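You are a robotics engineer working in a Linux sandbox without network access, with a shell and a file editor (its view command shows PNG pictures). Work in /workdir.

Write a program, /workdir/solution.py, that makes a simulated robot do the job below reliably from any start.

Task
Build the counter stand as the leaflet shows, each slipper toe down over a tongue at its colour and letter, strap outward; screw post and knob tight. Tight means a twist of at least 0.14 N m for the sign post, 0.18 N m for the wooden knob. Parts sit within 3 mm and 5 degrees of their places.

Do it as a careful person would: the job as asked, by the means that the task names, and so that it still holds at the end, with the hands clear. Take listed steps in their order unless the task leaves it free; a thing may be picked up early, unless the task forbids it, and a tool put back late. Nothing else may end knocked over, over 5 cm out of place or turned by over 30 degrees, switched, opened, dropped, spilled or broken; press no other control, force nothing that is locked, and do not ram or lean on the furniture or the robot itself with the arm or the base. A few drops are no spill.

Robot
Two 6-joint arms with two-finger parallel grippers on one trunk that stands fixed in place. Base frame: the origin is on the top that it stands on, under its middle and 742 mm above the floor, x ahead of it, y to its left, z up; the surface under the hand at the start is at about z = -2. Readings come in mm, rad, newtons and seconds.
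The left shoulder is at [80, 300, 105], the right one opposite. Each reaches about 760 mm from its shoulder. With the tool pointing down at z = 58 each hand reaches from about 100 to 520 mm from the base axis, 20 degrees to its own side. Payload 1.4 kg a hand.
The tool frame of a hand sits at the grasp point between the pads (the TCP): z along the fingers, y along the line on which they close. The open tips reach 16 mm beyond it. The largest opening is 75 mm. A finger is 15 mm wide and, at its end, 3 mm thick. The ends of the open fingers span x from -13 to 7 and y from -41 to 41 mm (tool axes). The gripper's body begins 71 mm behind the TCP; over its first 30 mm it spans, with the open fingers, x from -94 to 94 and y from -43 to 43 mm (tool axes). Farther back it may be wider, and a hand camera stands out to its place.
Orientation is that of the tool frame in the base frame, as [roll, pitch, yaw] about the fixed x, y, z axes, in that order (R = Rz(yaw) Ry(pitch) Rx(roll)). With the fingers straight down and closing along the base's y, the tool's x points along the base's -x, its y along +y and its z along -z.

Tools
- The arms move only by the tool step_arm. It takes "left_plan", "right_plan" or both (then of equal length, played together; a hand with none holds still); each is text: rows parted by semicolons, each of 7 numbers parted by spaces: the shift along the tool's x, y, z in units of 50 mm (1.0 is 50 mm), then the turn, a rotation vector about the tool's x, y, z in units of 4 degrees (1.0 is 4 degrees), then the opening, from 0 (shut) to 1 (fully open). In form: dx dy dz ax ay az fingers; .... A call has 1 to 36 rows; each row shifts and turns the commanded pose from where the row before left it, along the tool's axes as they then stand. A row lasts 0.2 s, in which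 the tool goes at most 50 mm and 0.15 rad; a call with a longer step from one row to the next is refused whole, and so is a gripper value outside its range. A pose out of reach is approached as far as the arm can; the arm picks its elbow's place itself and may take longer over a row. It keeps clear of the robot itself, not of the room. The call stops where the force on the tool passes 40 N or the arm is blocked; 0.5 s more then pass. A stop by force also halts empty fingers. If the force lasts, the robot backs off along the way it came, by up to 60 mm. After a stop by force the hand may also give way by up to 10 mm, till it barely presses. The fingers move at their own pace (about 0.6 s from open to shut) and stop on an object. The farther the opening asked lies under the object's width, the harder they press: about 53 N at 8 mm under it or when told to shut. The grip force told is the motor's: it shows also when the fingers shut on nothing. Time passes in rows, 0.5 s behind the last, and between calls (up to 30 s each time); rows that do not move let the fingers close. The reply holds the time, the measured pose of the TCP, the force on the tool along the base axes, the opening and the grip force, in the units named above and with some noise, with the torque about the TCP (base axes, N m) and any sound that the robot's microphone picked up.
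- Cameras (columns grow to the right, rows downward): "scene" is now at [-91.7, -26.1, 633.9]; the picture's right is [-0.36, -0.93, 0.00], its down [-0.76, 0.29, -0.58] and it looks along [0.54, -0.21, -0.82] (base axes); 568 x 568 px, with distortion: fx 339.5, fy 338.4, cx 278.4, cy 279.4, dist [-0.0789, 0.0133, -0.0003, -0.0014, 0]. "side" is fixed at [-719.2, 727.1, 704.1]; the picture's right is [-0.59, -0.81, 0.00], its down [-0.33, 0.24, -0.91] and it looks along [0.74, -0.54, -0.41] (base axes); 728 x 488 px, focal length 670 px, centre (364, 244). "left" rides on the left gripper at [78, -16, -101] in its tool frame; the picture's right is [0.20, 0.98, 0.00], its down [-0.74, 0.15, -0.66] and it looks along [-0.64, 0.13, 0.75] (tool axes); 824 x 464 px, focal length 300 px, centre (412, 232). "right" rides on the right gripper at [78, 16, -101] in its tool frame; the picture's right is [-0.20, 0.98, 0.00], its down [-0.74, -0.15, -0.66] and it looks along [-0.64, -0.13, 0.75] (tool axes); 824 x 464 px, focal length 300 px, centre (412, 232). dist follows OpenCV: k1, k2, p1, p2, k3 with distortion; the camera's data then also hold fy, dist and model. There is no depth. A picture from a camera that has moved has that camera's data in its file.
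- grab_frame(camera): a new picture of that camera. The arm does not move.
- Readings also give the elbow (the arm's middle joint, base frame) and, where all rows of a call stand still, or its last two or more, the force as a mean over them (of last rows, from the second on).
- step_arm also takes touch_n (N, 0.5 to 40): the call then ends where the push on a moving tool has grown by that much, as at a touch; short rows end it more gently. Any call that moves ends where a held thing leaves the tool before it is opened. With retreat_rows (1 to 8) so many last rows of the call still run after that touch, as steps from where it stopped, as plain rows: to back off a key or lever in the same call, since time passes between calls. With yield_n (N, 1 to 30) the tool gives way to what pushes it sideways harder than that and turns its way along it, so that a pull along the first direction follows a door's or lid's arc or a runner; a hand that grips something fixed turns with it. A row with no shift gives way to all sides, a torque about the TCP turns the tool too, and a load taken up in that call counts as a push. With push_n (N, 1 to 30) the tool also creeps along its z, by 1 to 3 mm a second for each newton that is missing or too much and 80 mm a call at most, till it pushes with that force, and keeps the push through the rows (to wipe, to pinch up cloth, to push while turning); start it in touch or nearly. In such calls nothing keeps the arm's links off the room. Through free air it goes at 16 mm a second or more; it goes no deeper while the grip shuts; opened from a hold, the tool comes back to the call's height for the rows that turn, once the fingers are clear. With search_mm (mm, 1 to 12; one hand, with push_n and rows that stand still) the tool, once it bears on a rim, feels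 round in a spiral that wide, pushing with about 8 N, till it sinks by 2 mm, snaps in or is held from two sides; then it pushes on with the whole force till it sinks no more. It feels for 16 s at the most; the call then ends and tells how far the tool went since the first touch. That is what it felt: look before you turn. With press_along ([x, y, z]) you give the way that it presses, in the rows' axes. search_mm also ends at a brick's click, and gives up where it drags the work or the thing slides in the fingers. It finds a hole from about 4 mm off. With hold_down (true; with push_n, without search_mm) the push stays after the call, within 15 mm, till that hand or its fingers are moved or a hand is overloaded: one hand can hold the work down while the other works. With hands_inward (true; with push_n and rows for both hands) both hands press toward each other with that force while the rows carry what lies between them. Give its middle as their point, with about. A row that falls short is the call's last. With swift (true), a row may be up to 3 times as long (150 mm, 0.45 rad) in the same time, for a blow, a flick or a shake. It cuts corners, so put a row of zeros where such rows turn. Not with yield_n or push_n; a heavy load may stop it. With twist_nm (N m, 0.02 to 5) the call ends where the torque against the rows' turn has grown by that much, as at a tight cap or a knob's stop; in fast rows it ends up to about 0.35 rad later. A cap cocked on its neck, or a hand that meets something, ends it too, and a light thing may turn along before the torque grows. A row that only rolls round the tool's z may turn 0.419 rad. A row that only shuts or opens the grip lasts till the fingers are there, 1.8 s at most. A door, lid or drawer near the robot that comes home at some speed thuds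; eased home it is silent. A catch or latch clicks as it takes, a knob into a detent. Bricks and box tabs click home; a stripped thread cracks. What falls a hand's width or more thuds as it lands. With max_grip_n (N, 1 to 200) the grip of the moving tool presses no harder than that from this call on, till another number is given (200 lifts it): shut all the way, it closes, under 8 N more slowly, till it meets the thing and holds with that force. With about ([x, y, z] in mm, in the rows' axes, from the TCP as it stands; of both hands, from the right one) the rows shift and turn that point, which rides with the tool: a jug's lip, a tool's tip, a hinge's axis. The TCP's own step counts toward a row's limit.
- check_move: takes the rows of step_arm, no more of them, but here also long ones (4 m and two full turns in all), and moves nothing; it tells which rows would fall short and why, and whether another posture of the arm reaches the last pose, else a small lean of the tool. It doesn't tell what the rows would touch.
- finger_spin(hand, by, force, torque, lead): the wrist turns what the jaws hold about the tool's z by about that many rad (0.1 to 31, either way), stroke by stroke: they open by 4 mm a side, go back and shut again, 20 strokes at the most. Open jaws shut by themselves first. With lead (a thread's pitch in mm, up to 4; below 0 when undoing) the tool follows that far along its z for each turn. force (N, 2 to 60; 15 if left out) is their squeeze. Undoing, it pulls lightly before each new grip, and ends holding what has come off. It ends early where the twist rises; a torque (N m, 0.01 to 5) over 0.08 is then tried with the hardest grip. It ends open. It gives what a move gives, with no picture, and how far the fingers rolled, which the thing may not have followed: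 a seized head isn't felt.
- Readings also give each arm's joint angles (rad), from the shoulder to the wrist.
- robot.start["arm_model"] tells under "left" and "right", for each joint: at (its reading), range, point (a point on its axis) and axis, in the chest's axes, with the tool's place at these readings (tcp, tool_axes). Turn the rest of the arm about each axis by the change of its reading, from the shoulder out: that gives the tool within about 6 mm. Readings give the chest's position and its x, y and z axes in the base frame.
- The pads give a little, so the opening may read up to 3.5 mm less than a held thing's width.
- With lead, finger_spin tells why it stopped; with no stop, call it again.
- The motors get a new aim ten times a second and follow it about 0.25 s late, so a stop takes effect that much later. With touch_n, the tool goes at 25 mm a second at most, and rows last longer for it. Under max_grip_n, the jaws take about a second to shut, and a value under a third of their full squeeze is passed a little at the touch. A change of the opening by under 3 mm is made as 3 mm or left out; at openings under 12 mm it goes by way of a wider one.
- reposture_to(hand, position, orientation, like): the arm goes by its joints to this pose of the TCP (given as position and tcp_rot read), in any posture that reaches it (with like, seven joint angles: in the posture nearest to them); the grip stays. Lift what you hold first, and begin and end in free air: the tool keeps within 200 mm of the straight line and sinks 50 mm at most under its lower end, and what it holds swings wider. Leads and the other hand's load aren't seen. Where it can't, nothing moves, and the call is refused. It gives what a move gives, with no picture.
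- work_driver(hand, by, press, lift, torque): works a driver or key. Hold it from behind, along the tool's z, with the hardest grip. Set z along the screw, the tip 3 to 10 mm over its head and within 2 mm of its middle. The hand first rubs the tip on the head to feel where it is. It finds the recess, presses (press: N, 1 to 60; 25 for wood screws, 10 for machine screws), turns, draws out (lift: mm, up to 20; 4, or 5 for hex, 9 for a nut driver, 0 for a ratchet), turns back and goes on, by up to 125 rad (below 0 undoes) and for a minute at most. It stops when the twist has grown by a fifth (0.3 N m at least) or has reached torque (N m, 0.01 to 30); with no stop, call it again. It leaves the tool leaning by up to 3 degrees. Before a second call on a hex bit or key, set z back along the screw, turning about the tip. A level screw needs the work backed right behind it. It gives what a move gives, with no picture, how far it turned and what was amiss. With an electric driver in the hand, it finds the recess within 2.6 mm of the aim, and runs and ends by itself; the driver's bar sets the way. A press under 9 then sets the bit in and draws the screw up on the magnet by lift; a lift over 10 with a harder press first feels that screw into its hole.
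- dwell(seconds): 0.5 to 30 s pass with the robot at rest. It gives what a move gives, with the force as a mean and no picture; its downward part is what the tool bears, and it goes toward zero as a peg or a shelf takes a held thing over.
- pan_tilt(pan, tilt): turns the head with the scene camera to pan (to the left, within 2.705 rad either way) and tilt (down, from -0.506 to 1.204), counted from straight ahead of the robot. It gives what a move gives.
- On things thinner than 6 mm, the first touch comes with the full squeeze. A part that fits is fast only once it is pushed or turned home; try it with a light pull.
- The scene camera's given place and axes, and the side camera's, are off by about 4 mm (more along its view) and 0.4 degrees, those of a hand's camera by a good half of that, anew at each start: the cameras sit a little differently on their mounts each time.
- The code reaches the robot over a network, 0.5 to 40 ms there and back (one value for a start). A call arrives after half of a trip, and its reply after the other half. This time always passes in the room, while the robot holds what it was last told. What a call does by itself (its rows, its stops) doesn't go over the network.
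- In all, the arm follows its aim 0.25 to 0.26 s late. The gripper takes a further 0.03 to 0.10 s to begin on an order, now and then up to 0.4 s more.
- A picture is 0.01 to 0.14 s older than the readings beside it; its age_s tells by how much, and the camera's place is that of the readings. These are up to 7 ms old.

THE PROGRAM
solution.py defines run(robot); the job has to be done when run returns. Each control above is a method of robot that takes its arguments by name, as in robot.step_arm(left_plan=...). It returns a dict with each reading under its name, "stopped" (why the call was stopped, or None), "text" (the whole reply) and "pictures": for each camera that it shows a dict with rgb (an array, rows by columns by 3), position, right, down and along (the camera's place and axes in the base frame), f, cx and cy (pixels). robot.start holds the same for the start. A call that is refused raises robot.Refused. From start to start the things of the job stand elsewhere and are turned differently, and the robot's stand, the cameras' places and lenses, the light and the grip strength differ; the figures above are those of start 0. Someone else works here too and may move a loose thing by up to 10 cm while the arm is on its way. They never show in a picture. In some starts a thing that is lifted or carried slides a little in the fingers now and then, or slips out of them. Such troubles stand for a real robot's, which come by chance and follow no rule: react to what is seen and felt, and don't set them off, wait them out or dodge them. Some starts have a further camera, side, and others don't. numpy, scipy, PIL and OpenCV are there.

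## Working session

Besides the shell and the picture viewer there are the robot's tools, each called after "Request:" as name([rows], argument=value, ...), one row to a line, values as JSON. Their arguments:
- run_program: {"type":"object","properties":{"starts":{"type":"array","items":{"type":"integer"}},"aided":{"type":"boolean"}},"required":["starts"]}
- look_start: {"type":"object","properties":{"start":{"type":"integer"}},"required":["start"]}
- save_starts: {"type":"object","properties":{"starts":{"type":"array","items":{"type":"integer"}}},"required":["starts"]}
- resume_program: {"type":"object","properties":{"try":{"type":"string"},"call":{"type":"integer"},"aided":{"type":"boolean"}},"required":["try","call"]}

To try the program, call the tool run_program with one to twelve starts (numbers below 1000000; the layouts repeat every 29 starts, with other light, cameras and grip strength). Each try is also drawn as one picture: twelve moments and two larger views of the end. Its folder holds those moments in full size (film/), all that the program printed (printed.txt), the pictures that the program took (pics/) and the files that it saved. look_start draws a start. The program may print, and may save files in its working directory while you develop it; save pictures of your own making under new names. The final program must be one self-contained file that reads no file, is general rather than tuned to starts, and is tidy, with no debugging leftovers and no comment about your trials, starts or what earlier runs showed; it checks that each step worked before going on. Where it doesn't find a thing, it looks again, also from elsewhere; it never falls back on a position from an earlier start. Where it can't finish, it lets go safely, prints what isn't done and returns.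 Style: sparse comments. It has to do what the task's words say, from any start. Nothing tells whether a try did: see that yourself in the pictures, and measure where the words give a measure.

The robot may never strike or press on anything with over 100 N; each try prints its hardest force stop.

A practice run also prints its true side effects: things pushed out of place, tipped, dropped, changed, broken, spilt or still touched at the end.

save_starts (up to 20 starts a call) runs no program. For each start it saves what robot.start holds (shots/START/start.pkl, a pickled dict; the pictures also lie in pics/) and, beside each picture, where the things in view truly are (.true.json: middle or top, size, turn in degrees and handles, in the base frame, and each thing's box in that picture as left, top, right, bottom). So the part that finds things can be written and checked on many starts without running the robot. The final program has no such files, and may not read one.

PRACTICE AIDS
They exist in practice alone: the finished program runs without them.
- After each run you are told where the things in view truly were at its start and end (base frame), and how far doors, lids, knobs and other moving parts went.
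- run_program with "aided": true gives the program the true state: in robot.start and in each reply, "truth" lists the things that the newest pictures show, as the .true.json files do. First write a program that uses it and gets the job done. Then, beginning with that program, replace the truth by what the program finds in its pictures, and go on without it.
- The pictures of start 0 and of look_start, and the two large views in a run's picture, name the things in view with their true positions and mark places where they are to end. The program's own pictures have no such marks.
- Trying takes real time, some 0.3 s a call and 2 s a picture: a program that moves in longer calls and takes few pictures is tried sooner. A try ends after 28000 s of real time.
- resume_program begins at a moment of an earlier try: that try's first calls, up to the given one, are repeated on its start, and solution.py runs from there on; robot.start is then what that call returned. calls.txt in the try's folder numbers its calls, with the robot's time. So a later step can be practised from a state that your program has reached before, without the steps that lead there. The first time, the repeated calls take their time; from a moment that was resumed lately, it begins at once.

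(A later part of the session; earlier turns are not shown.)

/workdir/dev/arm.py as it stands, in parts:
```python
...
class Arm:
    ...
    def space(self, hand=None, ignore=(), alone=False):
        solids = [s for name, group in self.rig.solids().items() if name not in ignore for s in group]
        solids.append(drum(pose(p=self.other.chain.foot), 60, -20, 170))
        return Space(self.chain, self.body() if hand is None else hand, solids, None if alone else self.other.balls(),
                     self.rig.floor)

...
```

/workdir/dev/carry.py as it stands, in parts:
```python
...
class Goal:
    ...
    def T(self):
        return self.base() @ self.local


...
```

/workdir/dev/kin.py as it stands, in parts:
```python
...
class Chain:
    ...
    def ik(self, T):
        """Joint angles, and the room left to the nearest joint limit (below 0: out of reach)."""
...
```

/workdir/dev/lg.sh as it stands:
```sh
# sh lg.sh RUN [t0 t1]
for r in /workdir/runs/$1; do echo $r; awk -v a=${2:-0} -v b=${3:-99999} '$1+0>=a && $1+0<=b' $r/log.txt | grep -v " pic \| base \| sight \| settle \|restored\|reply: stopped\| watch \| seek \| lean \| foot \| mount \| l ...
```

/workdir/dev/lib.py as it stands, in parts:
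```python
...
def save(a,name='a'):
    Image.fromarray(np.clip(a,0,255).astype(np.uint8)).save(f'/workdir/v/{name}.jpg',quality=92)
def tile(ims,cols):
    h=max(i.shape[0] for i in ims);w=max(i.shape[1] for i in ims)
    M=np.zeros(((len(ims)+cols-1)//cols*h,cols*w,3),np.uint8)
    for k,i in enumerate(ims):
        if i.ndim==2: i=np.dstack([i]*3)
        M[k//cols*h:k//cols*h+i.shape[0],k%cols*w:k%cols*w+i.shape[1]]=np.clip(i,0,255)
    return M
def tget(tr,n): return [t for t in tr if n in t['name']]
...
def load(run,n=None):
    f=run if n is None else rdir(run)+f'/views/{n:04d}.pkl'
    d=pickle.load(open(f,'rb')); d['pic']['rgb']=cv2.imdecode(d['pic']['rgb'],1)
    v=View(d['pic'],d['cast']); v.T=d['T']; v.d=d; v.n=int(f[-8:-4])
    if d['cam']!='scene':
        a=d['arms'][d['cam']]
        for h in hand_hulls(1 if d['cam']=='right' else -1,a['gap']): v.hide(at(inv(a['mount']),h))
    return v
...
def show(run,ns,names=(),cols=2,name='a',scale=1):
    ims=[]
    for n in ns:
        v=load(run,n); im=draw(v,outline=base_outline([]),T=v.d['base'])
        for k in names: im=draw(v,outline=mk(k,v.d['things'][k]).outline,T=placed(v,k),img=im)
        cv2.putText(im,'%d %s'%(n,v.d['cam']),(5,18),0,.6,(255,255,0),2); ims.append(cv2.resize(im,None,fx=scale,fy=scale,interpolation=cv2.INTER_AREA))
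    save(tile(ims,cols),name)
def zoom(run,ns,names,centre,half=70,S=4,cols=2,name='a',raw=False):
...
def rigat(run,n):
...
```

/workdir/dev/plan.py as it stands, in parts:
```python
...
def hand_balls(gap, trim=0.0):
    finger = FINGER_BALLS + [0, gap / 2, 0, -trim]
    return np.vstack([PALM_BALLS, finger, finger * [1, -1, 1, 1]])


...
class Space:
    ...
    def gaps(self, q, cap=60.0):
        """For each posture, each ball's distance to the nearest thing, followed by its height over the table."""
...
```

```bash
cd /workdir/dev && for s in 35 47 38; do grep -n "TEST DROP\|TROUBLE\|CHECKPOINT\|MOUNTED" ../runs/029_start$s/log.txt | cut -c1-130 | head -40; echo; done; grep "stroke\|SCREW" ../runs/029_start38/log.txt | cut -c1-120
```

```text
1:   0.0 CHECKPOINT 0 look cpu 0
112: 170.5 CHECKPOINT 95 tongue cpu 16
141: 191.6 TEST DROP tongue 3 [406.9 157.7 231.1]
143: 193.9 CHECKPOINT 108 
144: 193.9 TROUBLE the tongue 3 slipped out of the fingers
217: 284.2 MOUNTED tongue 3 [-0.11 0.06 -0.19 0.23 -0.06 0.01]
219: 285.6 CHECKPOINT 164 teal cpu 26
249: 316.4 TEST DROP teal slipper 2 [194.3 -125.5 137.1]
250: 324.3 CHECKPOINT 181 
251: 324.3 TROUBLE the teal slipper 2 slipped out of the fingers
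334: 422.4 MOUNTED teal slipper 2 [-7.5 0.1 8.2 -4.7 0.2 -4.1]
336: 423.9 CHECKPOINT 242 post cpu 38
363: 449.9 TEST DROP post [449.5 24.7 249.6]
365: 452.2 CHECKPOINT 258 
366: 452.2 TROUBLE the post slipped out of the fingers
406: 536.5 CHECKPOINT 303 
407: 536.5 TROUBLE neither hand can take the post
424: 545.7 CHECKPOINT 311 
425: 545.7 TROUBLE neither hand can take the post
442: 553.0 CHECKPOINT 319 
443: 553.0 TROUBLE neither hand can take the post
460: 562.3 CHECKPOINT 327 
461: 562.3 TROUBLE neither hand can take the post
478: 571.7 CHECKPOINT 335 
479: 571.7 TROUBLE neither hand can take the post

1:   0.0 CHECKPOINT 0 look cpu 0
115: 163.6 CHECKPOINT 97 tongue cpu 17
144: 184.8 TEST DROP tongue 3 [448.3 377.9 205.0]
146: 187.2 CHECKPOINT 110 
147: 187.2 TROUBLE the tongue 3 slipped out of the fingers
318: 346.3 MOUNTED tongue 3 [-0.37 -0.02 -0.69 -0.85 -0.08 0.39]
320: 347.6 CHECKPOINT 215 teal cpu 40
350: 372.5 TEST DROP teal slipper 1 [264.5 -106.9 229.5]
352: 379.1 CHECKPOINT 230 
353: 379.1 TROUBLE the teal slipper 1 slipped out of the fingers
524: 587.0 MOUNTED teal slipper 1 [14.2 2.8 -1.0 0.1 -0.9 10.1]
526: 588.4 CHECKPOINT 358 post cpu 65
551: 623.2 TEST DROP post [330.0 188.2 245.6]
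553: 625.5 CHECKPOINT 376 
554: 625.5 TROUBLE the post slipped out of the fingers
573: 641.3 CHECKPOINT 389 
574: 641.3 TROUBLE neither hand can take the post
590: 652.4 CHECKPOINT 397 
591: 652.4 TROUBLE neither hand can take the post
627: 669.4 CHECKPOINT 412 
628: 669.4 TROUBLE neither hand can take the post
644: 679.8 CHECKPOINT 420 
645: 679.8 TROUBLE neither hand can take the post
661: 687.4 CHECKPOINT 428 
662: 687.4 TROUBLE neither hand can take the post

1:   0.0 CHECKPOINT 0 look cpu 0
114: 158.3 CHECKPOINT 96 tongue cpu 17
143: 178.3 TEST DROP tongue 4 [452.7 232.2 251.7]
145: 180.5 CHECKPOINT 109 
146: 180.5 TROUBLE the tongue 4 slipped out of the fingers
257: 336.4 MOUNTED tongue 4 [-0.2 -0.3 -1.3 -0.6 -0.1 -0.0]
259: 337.9 CHECKPOINT 194 teal cpu 38
288: 370.4 TEST DROP teal slipper 1 [237.4 -17.6 256.1]
290: 376.8 CHECKPOINT 212 
291: 376.8 TROUBLE the teal slipper 1 slipped out of the fingers
510: 750.8 CHECKPOINT 352 
511: 750.8 TROUBLE no way to bring the teal slipper 1 to its place
626: 884.8 MOUNTED teal slipper 1 [10.2 1.5 4.3 -1.6 0.4 7.3]
628: 886.3 CHECKPOINT 429 post cpu 223
655: 903.5 TEST DROP post [479.1 122.1 250.0]
657: 906.0 CHECKPOINT 443 
658: 906.0 TROUBLE the post slipped out of the fingers
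678: 933.1 CHECKPOINT 458 
679: 933.1 TROUBLE neither hand can take the post
696: 945.8 CHECKPOINT 466 
697: 945.8 TROUBLE neither hand can take the post
714: 954.7 CHECKPOINT 474 
715: 954.7 TROUBLE neither hand can take the post
815:1279.9 MOUNTED post [0.57 0.05 0.30 0.01 0.01 -0.01]
817:1281.1 CHECKPOINT 609 post cpu 243
829:1312.4 CHECKPOINT 639 post cpu 243
852:1370.9 MOUNTED post [0.27 0.18 0.19 0.00 0.01 -0.01]
854:1372.1 CHECKPOINT 673 sign cpu 243
879:1397.0 TEST DROP sign [284.9 8.2 167.4]
881:1399.2 CHECKPOINT 689 
882:1399.2 TROUBLE the sign slipped out of the fingers
899:1414.1 CHECKPOINT 701 
900:1414.1 TROUBLE neither hand can take the sign
917:1427.3 CHECKPOINT 709 
918:1427.3 TROUBLE neither hand can take the sign
935:1438.8 CHECKPOINT 717 
936:1438.8 TROUBLE neither hand can take the sign
953:1449.4 CHECKPOINT 725 
954:1449.4 TROUBLE neither hand can take the sign
971:1460.0 CHECKPOINT 733 

1027.7 SCREW right [-0.97 0.00 -0.26] -0.97 -60.00 -180.00 -135.00 5.50
1055.7 stroke 0.00 0.17 None 120.26 24.00 [0.09 0.04 0.06] [0.2 -5.7 0.2]
1069.8 stroke 0.33 0.17 None 120.09 24.00 [0.13 0.07 0.10] [-0.6 -8.4 -0.9]
1083.9 stroke 0.67 0.17 None 120.09 24.00 [0.18 0.02 0.07] [-1.1 -6.3 1.0]
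1099.2 stroke 1.00 0.17 None 120.12 24.00 [0.11 -0.01 0.03] [-1.5 -6.6 -1.1]
1114.1 stroke 1.33 0.17 None 120.02 24.00 [0.28 0.09 0.09] [-1.6 -9.1 -0.4]
1128.6 stroke 1.67 0.17 None 119.99 24.00 [0.12 0.01 0.05] [-2.2 -8.6 -0.5]
1143.5 stroke 2.00 0.17 None 120.07 24.00 [0.31 0.01 0.11] [-2.0 -9.7 0.6]
1158.5 stroke 2.34 0.17 None 120.41 24.00 [0.39 -0.04 0.10] [-2.3 -8.0 0.1]
1171.8 stroke 2.67 0.17 None 119.85 24.00 [0.29 0.03 0.04] [-2.4 -9.3 0.2]
1185.5 stroke 3.00 0.17 None 119.95 24.00 [0.38 0.12 0.07] [-1.8 -10.0 -0.9]
1200.2 stroke 3.34 0.17 None 120.14 24.00 [0.41 -0.01 0.06] [-2.8 -9.8 0.5]
1209.1 stroke 3.67 0.17 stopped in row 8  38.86 24.00 [0.15 -0.01 -0.19] [-3.5 -2.4 -1.8]
1222.4 stroke 3.83 0.30 None 28.44 23.40 [0.09 0.14 0.37] [6.8 5.0 0.3]
1231.3 stroke 3.83 0.18 None 23.82 23.10 [-0.02 0.13 0.37] [7.0 6.3 0.4]
1237.3 stroke 3.83 0.17 stopped in row 5  9.73 23.40 [-0.12 0.07 -0.30] [-0.60 -0.70 -0.40]
1250.2 stroke 3.99 0.30 None 28.61 23.40 [-0.03 0.11 0.35] [7.3 6.4 -0.3]
1259.1 stroke 3.99 0.18 None 23.85 23.40 [-0.05 0.25 0.45] [6.7 5.4 0.2]
1264.2 stroke 3.99 0.17 stopped in row 3  0.24 24.00 [-0.06 0.15 -0.08] [1.8 1.4 0.7]
1268.8 stroke 4.15 0.30 stopped in row 3  1.62 24.00 [0.08 0.12 0.03] [-5.1 -2.5 -3.4]
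1273.3 stroke 4.15 0.18 stopped in row 3  0.77 24.00 [0.11 0.16 0.08] [-3.9 -1.2 -1.2]
1312.4 SCREW right [-0.97 0.00 -0.26] -0.97 -60.00 -180.00 -135.00 0.29
1323.4 stroke 0.00 0.17 stopped in row 7  31.35 24.00 [0.05 0.04 -0.17] [-3.8 -3.1 -2.0]
1332.9 stroke 0.16 0.30 None 28.38 23.40 [-0.05 0.14 0.30] [5.7 6.2 0.9]
1342.2 stroke 0.16 0.18 None 23.32 23.40 [-0.05 0.06 0.39] [6.4 4.7 0.4]
1347.4 stroke 0.16 0.17 stopped in row 3  0.96 24.00 [0.06 -0.08 -0.08] [-2.3 -1.1 -0.3]
1358.5 stroke 0.32 0.30 None 28.53 23.40 [0.11 0.01 0.33] [6.2 5.1 0.1]
1364.3 stroke 0.32 0.18 stopped in row 5  1.16 24.00 [0.01 0.17 0.01] [-7.2 -1.8 -3.8]
```

```bash
cd /workdir/dev && grep " pic " ../runs/029_start35/log.txt | tail -8; grep " pic " ../runs/029_start47/log.txt | tail -6;  grep " pic " ../runs/029_start38/log.txt | tail -6; sh lg.sh 029_start38 900 1030
```

```text
 550.1   pic 316 right post
 553.0   pic 319 right post
 554.6   pic 321 scene post
 557.9   pic 324 right post
 562.3   pic 327 right post
 563.8   pic 329 scene post
 567.2   pic 332 right post
 571.7   pic 335 right post
 671.1   pic 414 scene post
 675.5   pic 417 left post
 679.8   pic 420 left post
 681.1   pic 422 scene post
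 684.3   pic 425 left post
 687.4   pic 428 left post
1442.4   pic 719 scene sign
1445.4   pic 722 left sign
1449.4   pic 725 left sign
1452.9   pic 727 scene sign
1456.6   pic 730 left sign
1460.0   pic 733 left sign
/workdir/runs/029_start38
 903.5 TEST DROP post [479.1 122.1 250.0]
 903.5    reply: heard thud
 906.0 CHECKPOINT 443 
 906.0 TROUBLE the post slipped out of the fingers
 933.1 CHECKPOINT 458 
 933.1 TROUBLE neither hand can take the post
 945.8 CHECKPOINT 466 
 945.8 TROUBLE neither hand can take the post
 954.7 CHECKPOINT 474 
 954.7 TROUBLE neither hand can take the post
 964.2 TAKE post left grasp 125 [0.0 0.0 174.0] [0.68 -0.68 -0.26] 25 cost 2.93 0.00
 984.3 closed 24.00 25 51.90 [0.1 0.3 -2.4] [0.1 -0.3 -1.6 -0.1 -0.2 -0.2]
1001.1 feel 1 4
1014.4 seat 0 [-0.9 -0.0 -5.9] [3.2 1.4 1.5]
1014.4 seated? [-0.5 -0.2 -4.4]
1020.4 thread -72.00 -1.21 0.95 [2.0 -4.8 -8.3]
1027.7 SCREW right [-0.97 0.00 -0.26] -0.97 -60.00 -180.00 -135.00 5.50
```

```bash
cd /workdir/dev && cat > q.py <<'E'
from lib import *
ims=[]
for run,ns,names in (('029_start35',(332,335),['post','knob']),('029_start47',(425,428),['post','sign']),('029_start38',(455,458),['post']),('029_start38',(730,733),['sign'])):
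    show(run,ns,names,scale=.8); ims.append(np.array(Image.open('/workdir/v/a.jpg')))
save(tile(ims,1))
E
python3 q.py
```

```text
(no output)
```

View /workdir/v/a.jpg

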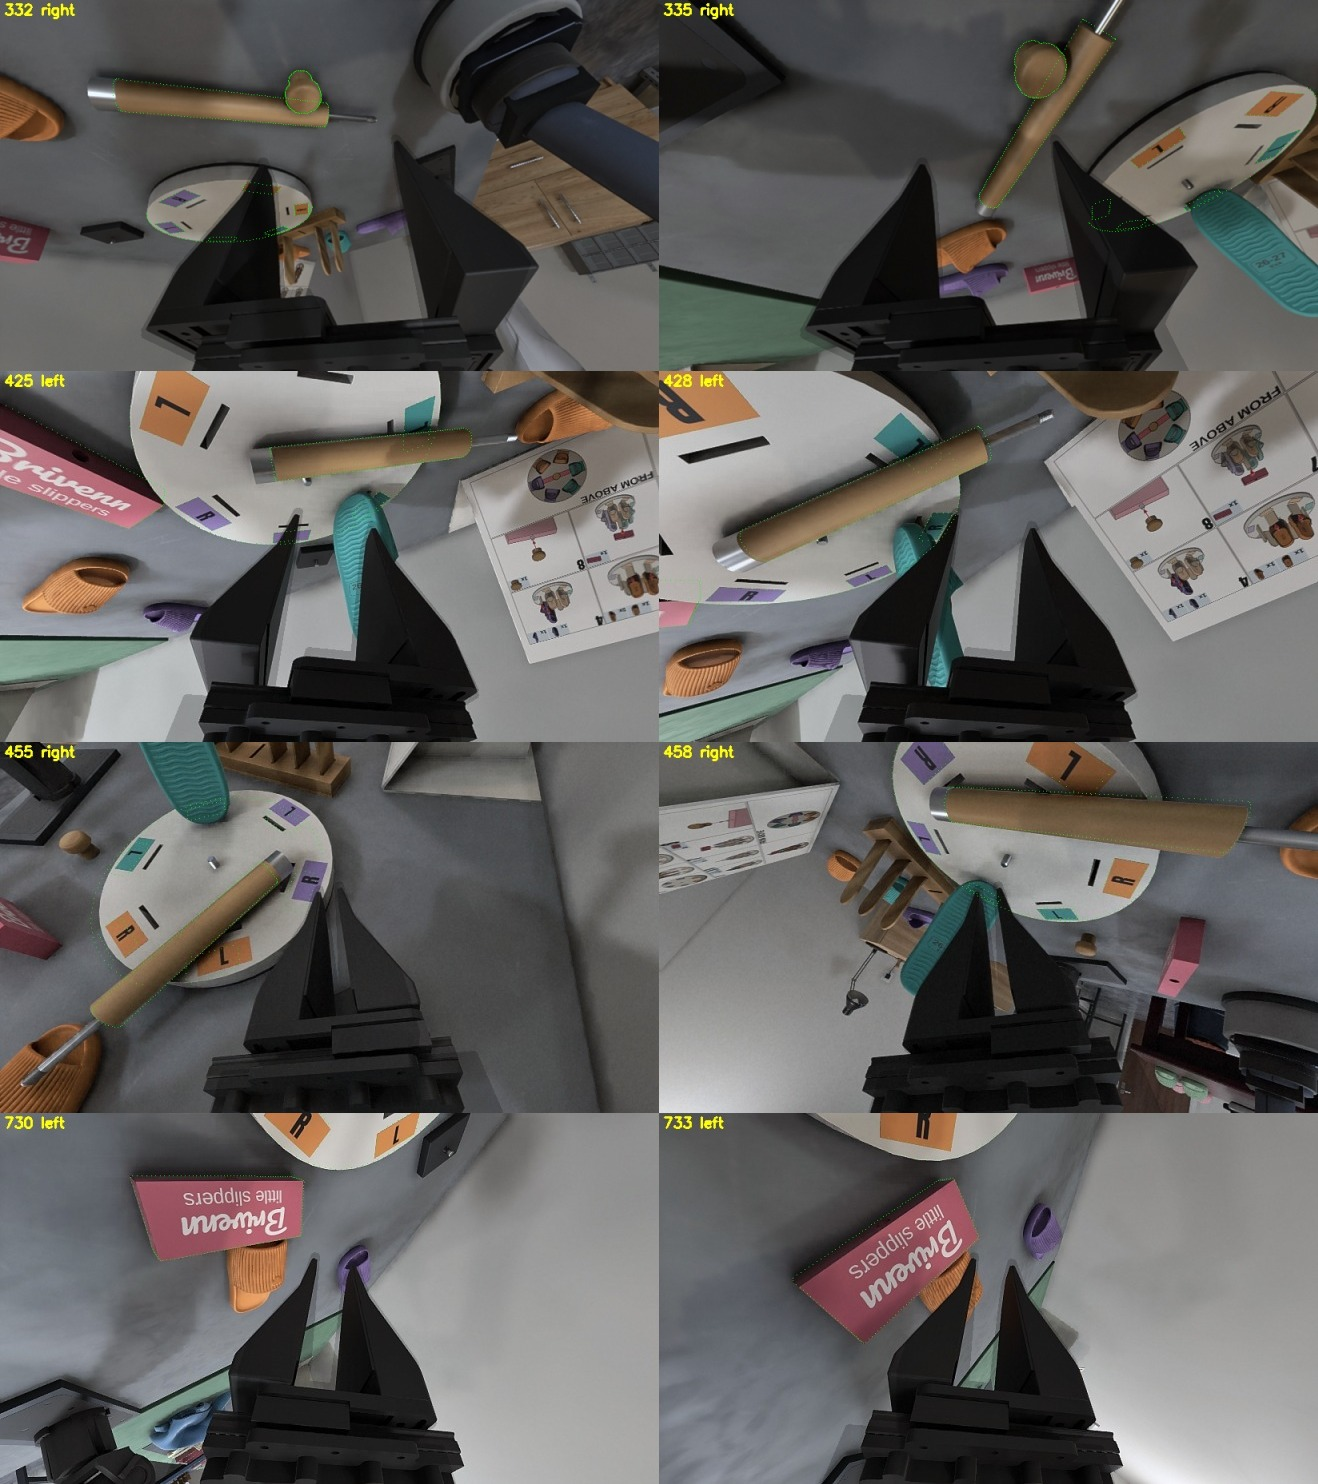

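```bash
cd /workdir/dev && cat plan.py | sed -n 1,125p; cat > q.py <<'E'
from lib import *
rig,job=rigat('029_start38',733)
t=rig.things['sign']; print(t.T, rig.floor)
for arm in rig.arms:
    W=t.T@t.grasps
    q,room=arm.chain.ik(W)
    i=np.flatnonzero(room>0)
    res=[]
    for g in i:
        sp=arm.space(hand_balls(min(t.widths[g]+10,75),7),[t.name],True)
        gp=sp.gaps(q[g][None],25)
        res.append((round(gp.min(),1),int(gp.argmin()),gp.size,g,t.grasps[g][:3,3].round(1).tolist(),t.widths[g],round(room[g],2)))
    for r in sorted(res)[::-1][:4]: print(r)
E
python3 q.py
```

```text
# Collision model and path search. The arm is a set of balls; things are boxes and upright drums.

def balls(a, b, r, n, r2=None):
    return np.column_stack([np.linspace(a, b, n), np.linspace(r, r if r2 is None else r2, n)])


def box(T, half):
    return T, np.array(half, float), False


def drum(T, radius, z0, z1):
    return T @ pose(p=[0, 0, (z0 + z1) / 2]), np.array([radius, radius, (z1 - z0) / 2]), True


def solid_distance(solid, P):
    T, half, round_ = solid
    d = np.abs((P - T[:3, 3]) @ T[:3, :3])
    if round_:
        d = np.stack([np.hypot(d[..., 0], d[..., 1]) - half[0], d[..., 2] - half[2]], -1)
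    else:
        d = d - half
    out = np.maximum(d, 0)
    return np.sqrt((out * out).sum(-1)) + np.minimum(d.max(-1), 0)


def ball_gaps(P, r, Q, s):
    return np.sqrt(np.maximum((P * P).sum(-1)[..., None] - 2 * P @ Q.T + (Q * Q).sum(-1), 0)) - r[:, None] - s


def ray_entry(solid, eye, D, grow):
    """Share of each ray eye + t D at which it enters the solid, or infinity."""
    T, half, round_ = solid
    o, d, half = (eye - T[:3, 3]) @ T[:3, :3], D @ T[:3, :3] + 1e-9, half + grow
    ends = np.sort([(-half - o) / d, (half - o) / d], 0)
    first, last = ends[0].max(1), ends[1].min(1)
    if round_:
        a, b = (d[:, :2] ** 2).sum(1), d[:, :2] @ o[:2]
        root = np.sqrt(np.maximum(b * b - a * (o[:2] @ o[:2] - half[0] ** 2), 0))
        first, last = np.maximum(first, (-b - root) / a), np.minimum(last, (root - b) / a)
    return np.where((first < last) & (last > 0), first, np.inf)


ARM_BALLS = {
    1: balls([0, 0, -220], [0, 0, 0], 45, 6, 55),
    2: np.vstack([balls([-200, 0, 0], [-170, 0, 0], 50, 2), balls([-130, 0, 0], [0, 0, 0], 38, 5, 42)]),
    3: np.array([[-35, 0, 35, 34], [0, 0, 65, 42], [0, 0, 0, 38]], float),
}


PALM_BALLS = np.vstack([balls([-44, 0, -140], [-44, 0, -108], 36, 2), balls([-24, -30, -84], [-24, 30, -84], 20, 3),
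                        balls([-64, -30, -84], [-64, 30, -84], 20, 3), balls([0, 0, -112], [55, 0, -104], 12, 4, 20),
                        [[82, -12, -105, 24], [82, 12, -105, 24]]])
FINGER_BALLS = np.vstack([balls([4, 1.5, 12], [2, 3, -10], 4.5, 4, 6), balls([-7, 1.5, 10], [-21, 3, -11], 4.5, 4, 6),
                          balls([-1, 5, -22], [-5, 10, -58], 9, 3, 15), balls([-25, 5, -22], [-58, 10, -66], 9, 4, 17),
                          [[-25, 10, -52, 14]]])


def hand_balls(gap, trim=0.0):
    finger = FINGER_BALLS + [0, gap / 2, 0, -trim]
    return np.vstack([PALM_BALLS, finger, finger * [1, -1, 1, 1]])


def arm_balls(chain, q, hand):
    Rs, ps = chain.frames(q)
    parts = [(Rs[j], ps[j], b) for j, b in ARM_BALLS.items()] + [(Rs[5] @ TOOL0, ps[5], hand)]
    P = np.concatenate([b[:, :3] @ np.swapaxes(R, -1, -2) + p[..., None, :] for R, p, b in parts], -2)
    return P, np.concatenate([b[:, 3] for _, _, b in parts])


def wary(r):
    """The radii of an arm's balls toward the other arm, from whose wrist the robot keeps well away."""
    return r + 20 * (np.arange(len(r)) == 14)


class Space:
    """What one arm, with what it holds, has to keep clear of."""

    def __init__(self, chain, hand, solids, other, floor):
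        self.chain, self.hand, self.solids, self.other, self.floor = chain, hand, solids, other, floor
        self.column = drum(pose(p=chain.foot), 70, -20, 150)
        self.middles = np.array([s[0][:3, 3] for s in solids])
        self.sizes = np.array([[np.linalg.norm(s[1])] for s in solids])

    def gaps(self, q, cap=60.0):
        """For each posture, each ball's distance to the nearest thing, followed by its height over the table."""
        P, r = arm_balls(self.chain, np.atleast_2d(q), self.hand)
        d = np.full(P.shape[:2], float(cap))
        flat, radii, best = P.reshape(-1, 3), np.tile(r, len(P)), d.reshape(-1)
        lo, hi = (flat - radii[:, None]).min(0) - cap, (flat + radii[:, None]).max(0) + cap
        for k in np.flatnonzero(((self.middles + self.sizes > lo) & (self.middles - self.sizes < hi)).all(1)):
            off = flat - self.middles[k]
            near = np.flatnonzero(np.einsum("ij,ij->i", off, off) < (self.sizes[k] + radii + cap) ** 2)
            if len(near):
                best[near] = np.minimum(best[near], solid_distance(self.solids[k], flat[near]) - radii[near])
        n = len(self.hand)
        own = (np.linalg.norm(P[:, -n:, None] - P[:, None, :5], axis=-1) - r[:5]).min(2)
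        d[:, -n:] = np.minimum(d[:, -n:], np.minimum(own, solid_distance(self.column, P[:, -n:])) - r[-n:])
        if self.other is not None:
            d = np.minimum(d, ball_gaps(P, wary(r), *self.other).min(2) - 6)
        return np.hstack([d, P[..., 2] - self.floor - r])

    def clearance(self, q, cap=60.0):
        return self.gaps(q, cap).min(1)

    def free(self, a, b, margin, ends):
        q = np.linspace(a, b, int(travel(a, b) / 9) + 2)
        need = np.repeat([margin, 2.5 * margin], len(ends[0][1]) // 2)
        for end, has in ends:
            need = np.minimum(need, has - 1 + 0.12 * travel(q, end)[:, None])
        return all((self.gaps(q[k::4], margin + 1) >= need[k::4]).all() for k in range(min(4, len(q))))

    def path(self, a, b, margin, rounds=500):
        ends = [(q, self.gaps(q)[0]) for q in (a, b)]
        if self.free(a, b, margin, ends):
            return [a, b]
        rng = np.random.default_rng(0)
        trees = [([a], [-1]), ([b], [-1])]
        lo = np.maximum(np.minimum(a, b) - [0.7, 0.9, 0.9, 1.0, 0.7, 0.7], self.chain.lo + 0.03)
        hi = np.minimum(np.maximum(a, b) + [0.7, 0.3, 0.7, 0.7, 0.7, 0.7], self.chain.hi - 0.03)

        def grow(tree, goal, steps):
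            nodes, parents = tree
            k = int(np.argmin(travel(np.array(nodes), goal)))
            for _ in range(steps):
                far = travel(nodes[k], goal)
[[  0.98   0.08  -0.19 299.47]
 [ -0.21   0.4   -0.89   2.03]
 [  0.     0.91   0.41  -0.82]
 [  0.     0.     0.     1.  ]] -9.797408303624458
(np.float64(5.6), 92, 124, np.int64(314), [0.0, 8.3, 25.0], np.int64(50), np.float64(0.61))
(np.float64(5.6), 92, 124, np.int64(312), [0.0, 8.9, 25.0], np.int64(50), np.float64(0.74))
(np.float64(5.6), 92, 124, np.int64(310), [0.0, 9.1, 25.0], np.int64(50), np.float64(0.89))
(np.float64(5.6), 92, 124, np.int64(308), [0.0, 9.0, 25.0], np.int64(50), np.float64(0.93))
(np.float64(5.6), 112, 124, np.int64(313), [0.0, 8.7, 25.0], np.int64(50), np.float64(0.37))
(np.float64(5.6), 112, 124, np.int64(311), [0.0, 8.7, 25.0], np.int64(50), np.float64(0.32))
(np.float64(5.6), 112, 124, np.int64(309), [0.0, 8.3, 25.0], np.int64(50), np.float64(0.24))
(np.float64(5.6), 108, 124, np.int64(307), [0.0, 7.6, 25.0], np.int64(50), np.float64(0.15))
```

```bash
cd /workdir/dev && sh lg.sh 029_start38 370 886 | cut -c1-125; sh lg.sh 029_start47 184 590 | cut -c1-125 | grep -v "feel\|slot\|CHECK"
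```

```text
/workdir/runs/029_start38
 370.4 TEST DROP teal slipper 1 [237.4 -17.6 256.1]
 370.4    reply: heard thud
 376.8 CHECKPOINT 212 
 376.8 TROUBLE the teal slipper 1 slipped out of the fingers
 430.4 TAKE teal slipper 1 right grasp 46 [0.4 -58.0 18.3] [0.00 -0.34 -0.94] 54.00 cost 8.38 0.00
 446.9 TAKE teal slipper 1 left grasp 7 [0.4 -58.0 18.9] [0.00 0.50 -0.87] 54.00 cost 2.09 0.00
 461.1 TAKE teal slipper 1 left grasp 58 [0.4 -36.0 18.3] [0.00 0.64 -0.77] 55.50 cost 2.26 0.00
 468.2 DRAG teal slipper 1 right 43.56 [-106.7 -47.4 -0.0] [0.46 0.13 -0.88] [467.6 -206.0 8.7] [398.6 -240.9 8.7] -1.75 -0.9
 535.2 DRAG teal slipper 1 right 43.12 [-99.4 -34.1 0.0] [0.07 0.07 -1.00] [464.2 -206.6 7.0] [399.7 -234.7 7.0] -1.85 -1.14
 595.8 DRAG teal slipper 1 right 27.84 [-109.6 -0.7 0.0] [-0.00 0.08 -1.00] [463.7 -207.0 7.9] [393.1 -201.4 7.9] -1.95 -1.15
 646.2 TAKE teal slipper 1 right grasp 215 [0.4 42.0 10.0] [0.00 -0.34 0.94] 64.00 cost 7.61 0.00
 663.6 DRAG teal slipper 1 right 41.60 [-93.1 -9.4 -0.0] [0.15 -0.35 -0.92] [458.7 -205.2 5.4] [398.2 -215.3 5.4] -2.01 -1.35
 713.1 DRAG teal slipper 1 right 42.11 [-94.8 -17.6 0.0] [0.09 0.57 -0.82] [459.3 -205.8 4.3] [396.9 -224.4 4.3] -2.01 -1.36
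 750.8 CHECKPOINT 352 
 758.7 TAKE teal slipper 1 left grasp 9 [0.4 -58.0 18.3] [0.00 0.64 -0.77] 54.00 cost 5.17 0.50
 795.8 TAKE teal slipper 1 right grasp 92 [0.4 -36.0 18.3] [0.00 -0.64 -0.77] 55.50 cost 5.65 0.00
 810.3 closed 45.90 55.50 5.40 [0.6 3.2 -2.7] [1.4 1.2 -0.3 -0.2 0.5 0.4]
 813.6 PASS teal slipper 1 to left 479 [-13.9 -62.0 9.2] [0.87 0.50 0.00] 18.40 4.79 7.16
 834.8 closed 16.80 18.40 6.90 [1.9 4.4 0.3] [-0.5 -1.1 -0.2 0.1 -0.4 -0.9]
 868.3 DESYNC right [-0.3 6.9 -30.4 6.9 -7.5 16.0] 4.27 0.01
 876.8 threading [-0.3 -1.8 0.2] [1.5 -2.1 2.6]
 876.8 threaded [-0.3 -1.5 -2.6]
 881.3 lowered [3.1 -2.6 1.0] [-1.7 -0.4 0.5]
 884.8 MOUNTED teal slipper 1 [10.2 1.5 4.3 -1.6 0.4 7.3]
/workdir/runs/029_start47
 184.8 TEST DROP tongue 3 [448.3 377.9 205.0]
 184.8    reply: heard thud
 187.2 TROUBLE the tongue 3 slipped out of the fingers
 201.3 DRAG tongue 3 left 71.82 [-18.7 -37.5 -0.0] [0.03 0.45 -0.89] [540.0 376.8 -3.8] [521.8 366.7 -3.8] 1.29 1.58
 224.0 TAKE tongue 3 left grasp 295 [0.0 16.5 28.0] [0.00 -1.00 0.00] 36 cost 10.93 0.00
 235.6 closed 0.00 36 37.20 [0.2 -0.2 -5.0] [0.5 -0.0 -1.9 -0.0 0.0 0.1]
 239.8 TAKE tongue 3 left grasp 295 [0.0 16.5 28.0] [0.00 -1.00 0.00] 36 cost 12.15 0.00
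 251.9 DRAG tongue 3 left 70.92 [50.6 -37.9 -0.0] [-0.05 0.17 -0.98] [523.1 359.3 -2.7] [572.8 349.6 -2.7] -2.35 -2.05
 278.6 TAKE tongue 3 left grasp 301 [0.0 16.9 28.0] [0.00 -0.87 -0.50] 36 cost 10.28 0.00
 290.2 closed 34.70 36 52.40 [1.0 -1.0 -3.1] [-1.0 -0.7 -1.6 0.1 -0.1 -0.1]
 292.1 PASS tongue 3 to right 88 [0.0 0.0 93.0] [0.00 0.94 -0.34] 36 4.91 6.30
 310.2 closed 35.00 36 52.90 [0.4 0.4 -2.0] [1.4 0.2 0.1 -0.2 0.3 0.1]
 346.3 MOUNTED tongue 3 [-0.37 -0.02 -0.69 -0.85 -0.08 0.39]
 347.6 TRUE wooden tongue 2 [83.0 -0.1 40.0] yaw -1.00 tilt 1
 348.9 TAKE teal slipper 1 right grasp 102 [0.4 -16.0 19.0] [0.00 0.17 -0.98] 57.00 cost 4.87 0.00
 365.2 closed 50.40 57.00 4.90 [-0.7 0.6 -3.0] [0.38 -0.47 0.86 -0.03 0.20 -0.30]
 368.5 PASS teal slipper 1 to left 29 [0.4 -58.0 10.0] [0.00 0.64 0.77] 54.00 4.11 5.63
 372.5 TEST DROP teal slipper 1 [264.5 -106.9 229.5]
 372.5    reply: heard thud
 379.1 TROUBLE the teal slipper 1 slipped out of the fingers
 408.4 TAKE teal slipper 1 right grasp 476 [-15.8 -56.8 9.2] [0.98 0.17 0.00] 18.40 cost 8.74 0.00
 419.4 MOVED sign [-5.0 49.8 -0.2]
 444.0 sign text 0.35 0.28
 449.0 TAKE teal slipper 1 right grasp 476 [-15.8 -56.8 9.2] [0.98 0.17 0.00] 18.40 cost 8.74 0.00
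 471.2 TAKE teal slipper 1 right grasp 474 [-16.0 -54.0 9.2] [1.00 0.00 0.00] 18.40 cost 8.91 0.00
 485.4 closed 12.60 18.40 8.00 [0.3 -0.2 -2.8] [0.61 -0.37 0.40 0.04 0.34 0.17]
 488.7 PASS teal slipper 1 to left 229 [0.4 42.0 10.0] [0.00 -1.00 0.00] 64.00 8.21 9.35
 510.3 closed 63.00 64.00 7.20 [1.2 1.1 -1.9] [0.13 -0.02 0.60 0.08 -0.05 0.03]
 519.9 PASS teal slipper 1 to right 37 [0.4 -58.0 10.0] [0.00 0.00 1.00] 54.00 3.90 5.82
 542.7 closed 40.90 54.00 3.90 [0.3 1.3 -1.8] [0.9 0.6 1.1 0.1 0.0 -0.2]
 578.9 threading [0.3 -2.6 -0.0] [-0.1 -0.7 2.3]
 578.9 threaded [0.2 -3.4 0.5]
 583.6 lowered [3.8 -1.4 -0.5] [-0.8 1.5 1.4]
 587.0 MOUNTED teal slipper 1 [14.2 2.8 -1.0 0.1 -0.9 10.1]
 588.4 TRUE small teal right-foot slipper 2 [84.6 -14.8 80.0] yaw 1.00 tilt 90
 589.6 TAKE post left grasp 147 [0.0 0.0 174.0] [0.87 -0.00 -0.50] 25 cost 1.55 0.00
```

```bash
cd /workdir/dev && awk '$1>376 && $1<540' ../runs/029_start38/log.txt | grep " pic \|seek teal slipper 1\|sight teal\|TAKE\|DRAG" | cut -c1-150
```

```text
 381.4   pic 216 scene teal
 385.4   pic 219 left teal
 385.4   seek teal slipper 1
 390.9   pic 222 left teal
 390.9   seek teal slipper 1
 394.5   pic 225 left teal
 394.5   seek teal slipper 1
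 409.3   pic 233 scene teal
 410.9   pic 235 scene teal
 412.5   pic 237 scene teal
 420.0   seek teal slipper 1 0.27/0.73 0.24/0.58 0.20/0.57 0.17/0.44 0.26/0.70 0.18/0.50 0.25/0.69 0.31/0.99 0.23/0.74 0.23/0.68 0.13/0.29 0.26/0.83
 420.0   seek teal slipper 1 0.38/0.76 0.35/0.80 0.40/0.95 0.36/0.77 0.37/0.77 0.40/0.89 0.32/0.70 0.40/0.87 0.33/0.73 0.33/0.70 0.21/0.66 0.19/0.57
 420.0   seek teal slipper 1 0.35/0.72 0.41/0.93 0.37/0.76 0.42/0.89 0.34/0.68 0.31/0.66 0.24/0.54 0.33/0.69 0.42/0.88 0.30/0.61 0.22/0.60 0.16/0.47
 426.1   pic 244 right teal
 426.1   seek teal slipper 1 0.44/0.58 0.28/0.43 0.34/0.48 0.20/0.33 0.09/0.15 0.08/0.14 0.18/0.36 0.08/0.15 0.05/0.10 0.11/0.19 0.06/0.13 0.05/0.12
 426.1   sight teal slipper 1 right True 131 0.62 41 [0.1 0.2 0.3 1.4 0.1 0.0 -0.2] 0.08
 430.4   pic 247 right teal
 430.4   sight teal slipper 1 right True 138 0.55 7 [-0.9 -1.6 6.7 1.0 0.2 0.6 0.7] 29.89
 430.4 TAKE teal slipper 1 right grasp 46 [0.4 -58.0 18.3] [0.00 -0.34 -0.94] 54.00 cost 8.38 0.00
 437.2   pic 251 scene teal
 437.2   pic 252 right teal
 437.2   sight teal slipper 1 right False 124 0.39 29 [2.3 -1.8 0.3 1.2 -0.0 0.3 -0.0] 29.89
 438.9   pic 254 scene teal
 442.4   pic 257 right teal
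 442.4   seek teal slipper 1 0.57/0.79 0.29/0.40 0.43/0.63 0.25/0.38 0.16/0.25 0.45/0.63 0.20/0.32 0.32/0.47 0.17/0.30 0.18/0.34 0.09/0.17 0.07/0.14
 442.4   sight teal slipper 1 right True 132 0.82 29 [-1.5 0.1 1.6 -1.2 12.4 -0.5 -0.2] 5.37
 446.9   pic 260 right teal
 446.9   sight teal slipper 1 right True 149 0.80 8 [-0.6 -0.3 1.8 -2.3 8.7 -0.3 -0.2] 9.67
 446.9 TAKE teal slipper 1 left grasp 7 [0.4 -58.0 18.9] [0.00 0.50 -0.87] 54.00 cost 2.09 0.00
 459.4   pic 266 scene teal
 459.4   pic 267 left teal
 459.4   sight teal slipper 1 left True 171 0.82 30 [0.3 0.5 0.5 0.6 3.8 -1.4 -0.1] 4.05
 461.1   pic 269 scene teal
 461.1 TAKE teal slipper 1 left grasp 58 [0.4 -36.0 18.3] [0.00 0.64 -0.77] 55.50 cost 2.26 0.00
 466.5   pic 273 scene teal
 466.5   pic 274 left teal
 466.5   sight teal slipper 1 left True 136 0.91 34 [-1.4 -1.1 -0.3 0.0 8.9 0.6 -0.1] 19.34
 468.2   pic 276 scene teal
 468.2 DRAG teal slipper 1 right 43.56 [-106.7 -47.4 -0.0] [0.46 0.13 -0.88] [467.6 -206.0 8.7] [398.6 -240.9 8.7] -1.75 -0.94
 525.3   pic 286 scene teal
 530.0   pic 289 right teal
 530.0   seek teal slipper 1 0.34/0.69 0.45/0.85 0.30/0.62 0.21/0.46 0.10/0.27 0.47/0.92 0.21/0.50 0.28/0.64 0.20/0.50 0.09/0.23 0.16/0.39 0.16/0.40
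 530.0   sight teal slipper 1 right True 109 0.94 24 [-0.5 0.4 1.3 -0.1 4.7 -0.1 0.0] 0.87
 535.2   pic 292 right teal
 535.2   sight teal slipper 1 right True 143 0.94 11 [-2.4 1.5 3.7 -0.4 19.5 -0.1 -0.2] 40.75
 535.2 DRAG teal slipper 1 right 43.12 [-99.4 -34.1 0.0] [0.07 0.07 -1.00] [464.2 -206.6 7.0] [399.7 -234.7 7.0] -1.85 -1.14
```

```bash
cd /workdir/dev && cat > q.py <<'E'
from lib import *
k='teal slipper 1'
zoom('029_start38',(247,260,267,274,289,292),[k],lambda v:np.array([464,-206,15.]),half=110,S=2,cols=3)
v=load('029_start38',292); print(tget(v.d['truth'],'teal'))
E
python3 q.py
```

```text
[{'name': 'small teal right-foot slipper', 'centre': [463.0, -176.0, 26.0], 'size': [64.0, 161.0, 48.0], 'yaw': 169.0, 'tilt': 35, 'foot_top_z': [-16.0, 67.0]}, {'name': 'small teal left-foot slipper', 'centre': [409.0, 548.0, 14.0], 'size': [64.0, 161.0, 48.0], 'yaw': -177.0, 'tilt': 0, 'foot_top_z': [-10.0, 38.0]}]
```

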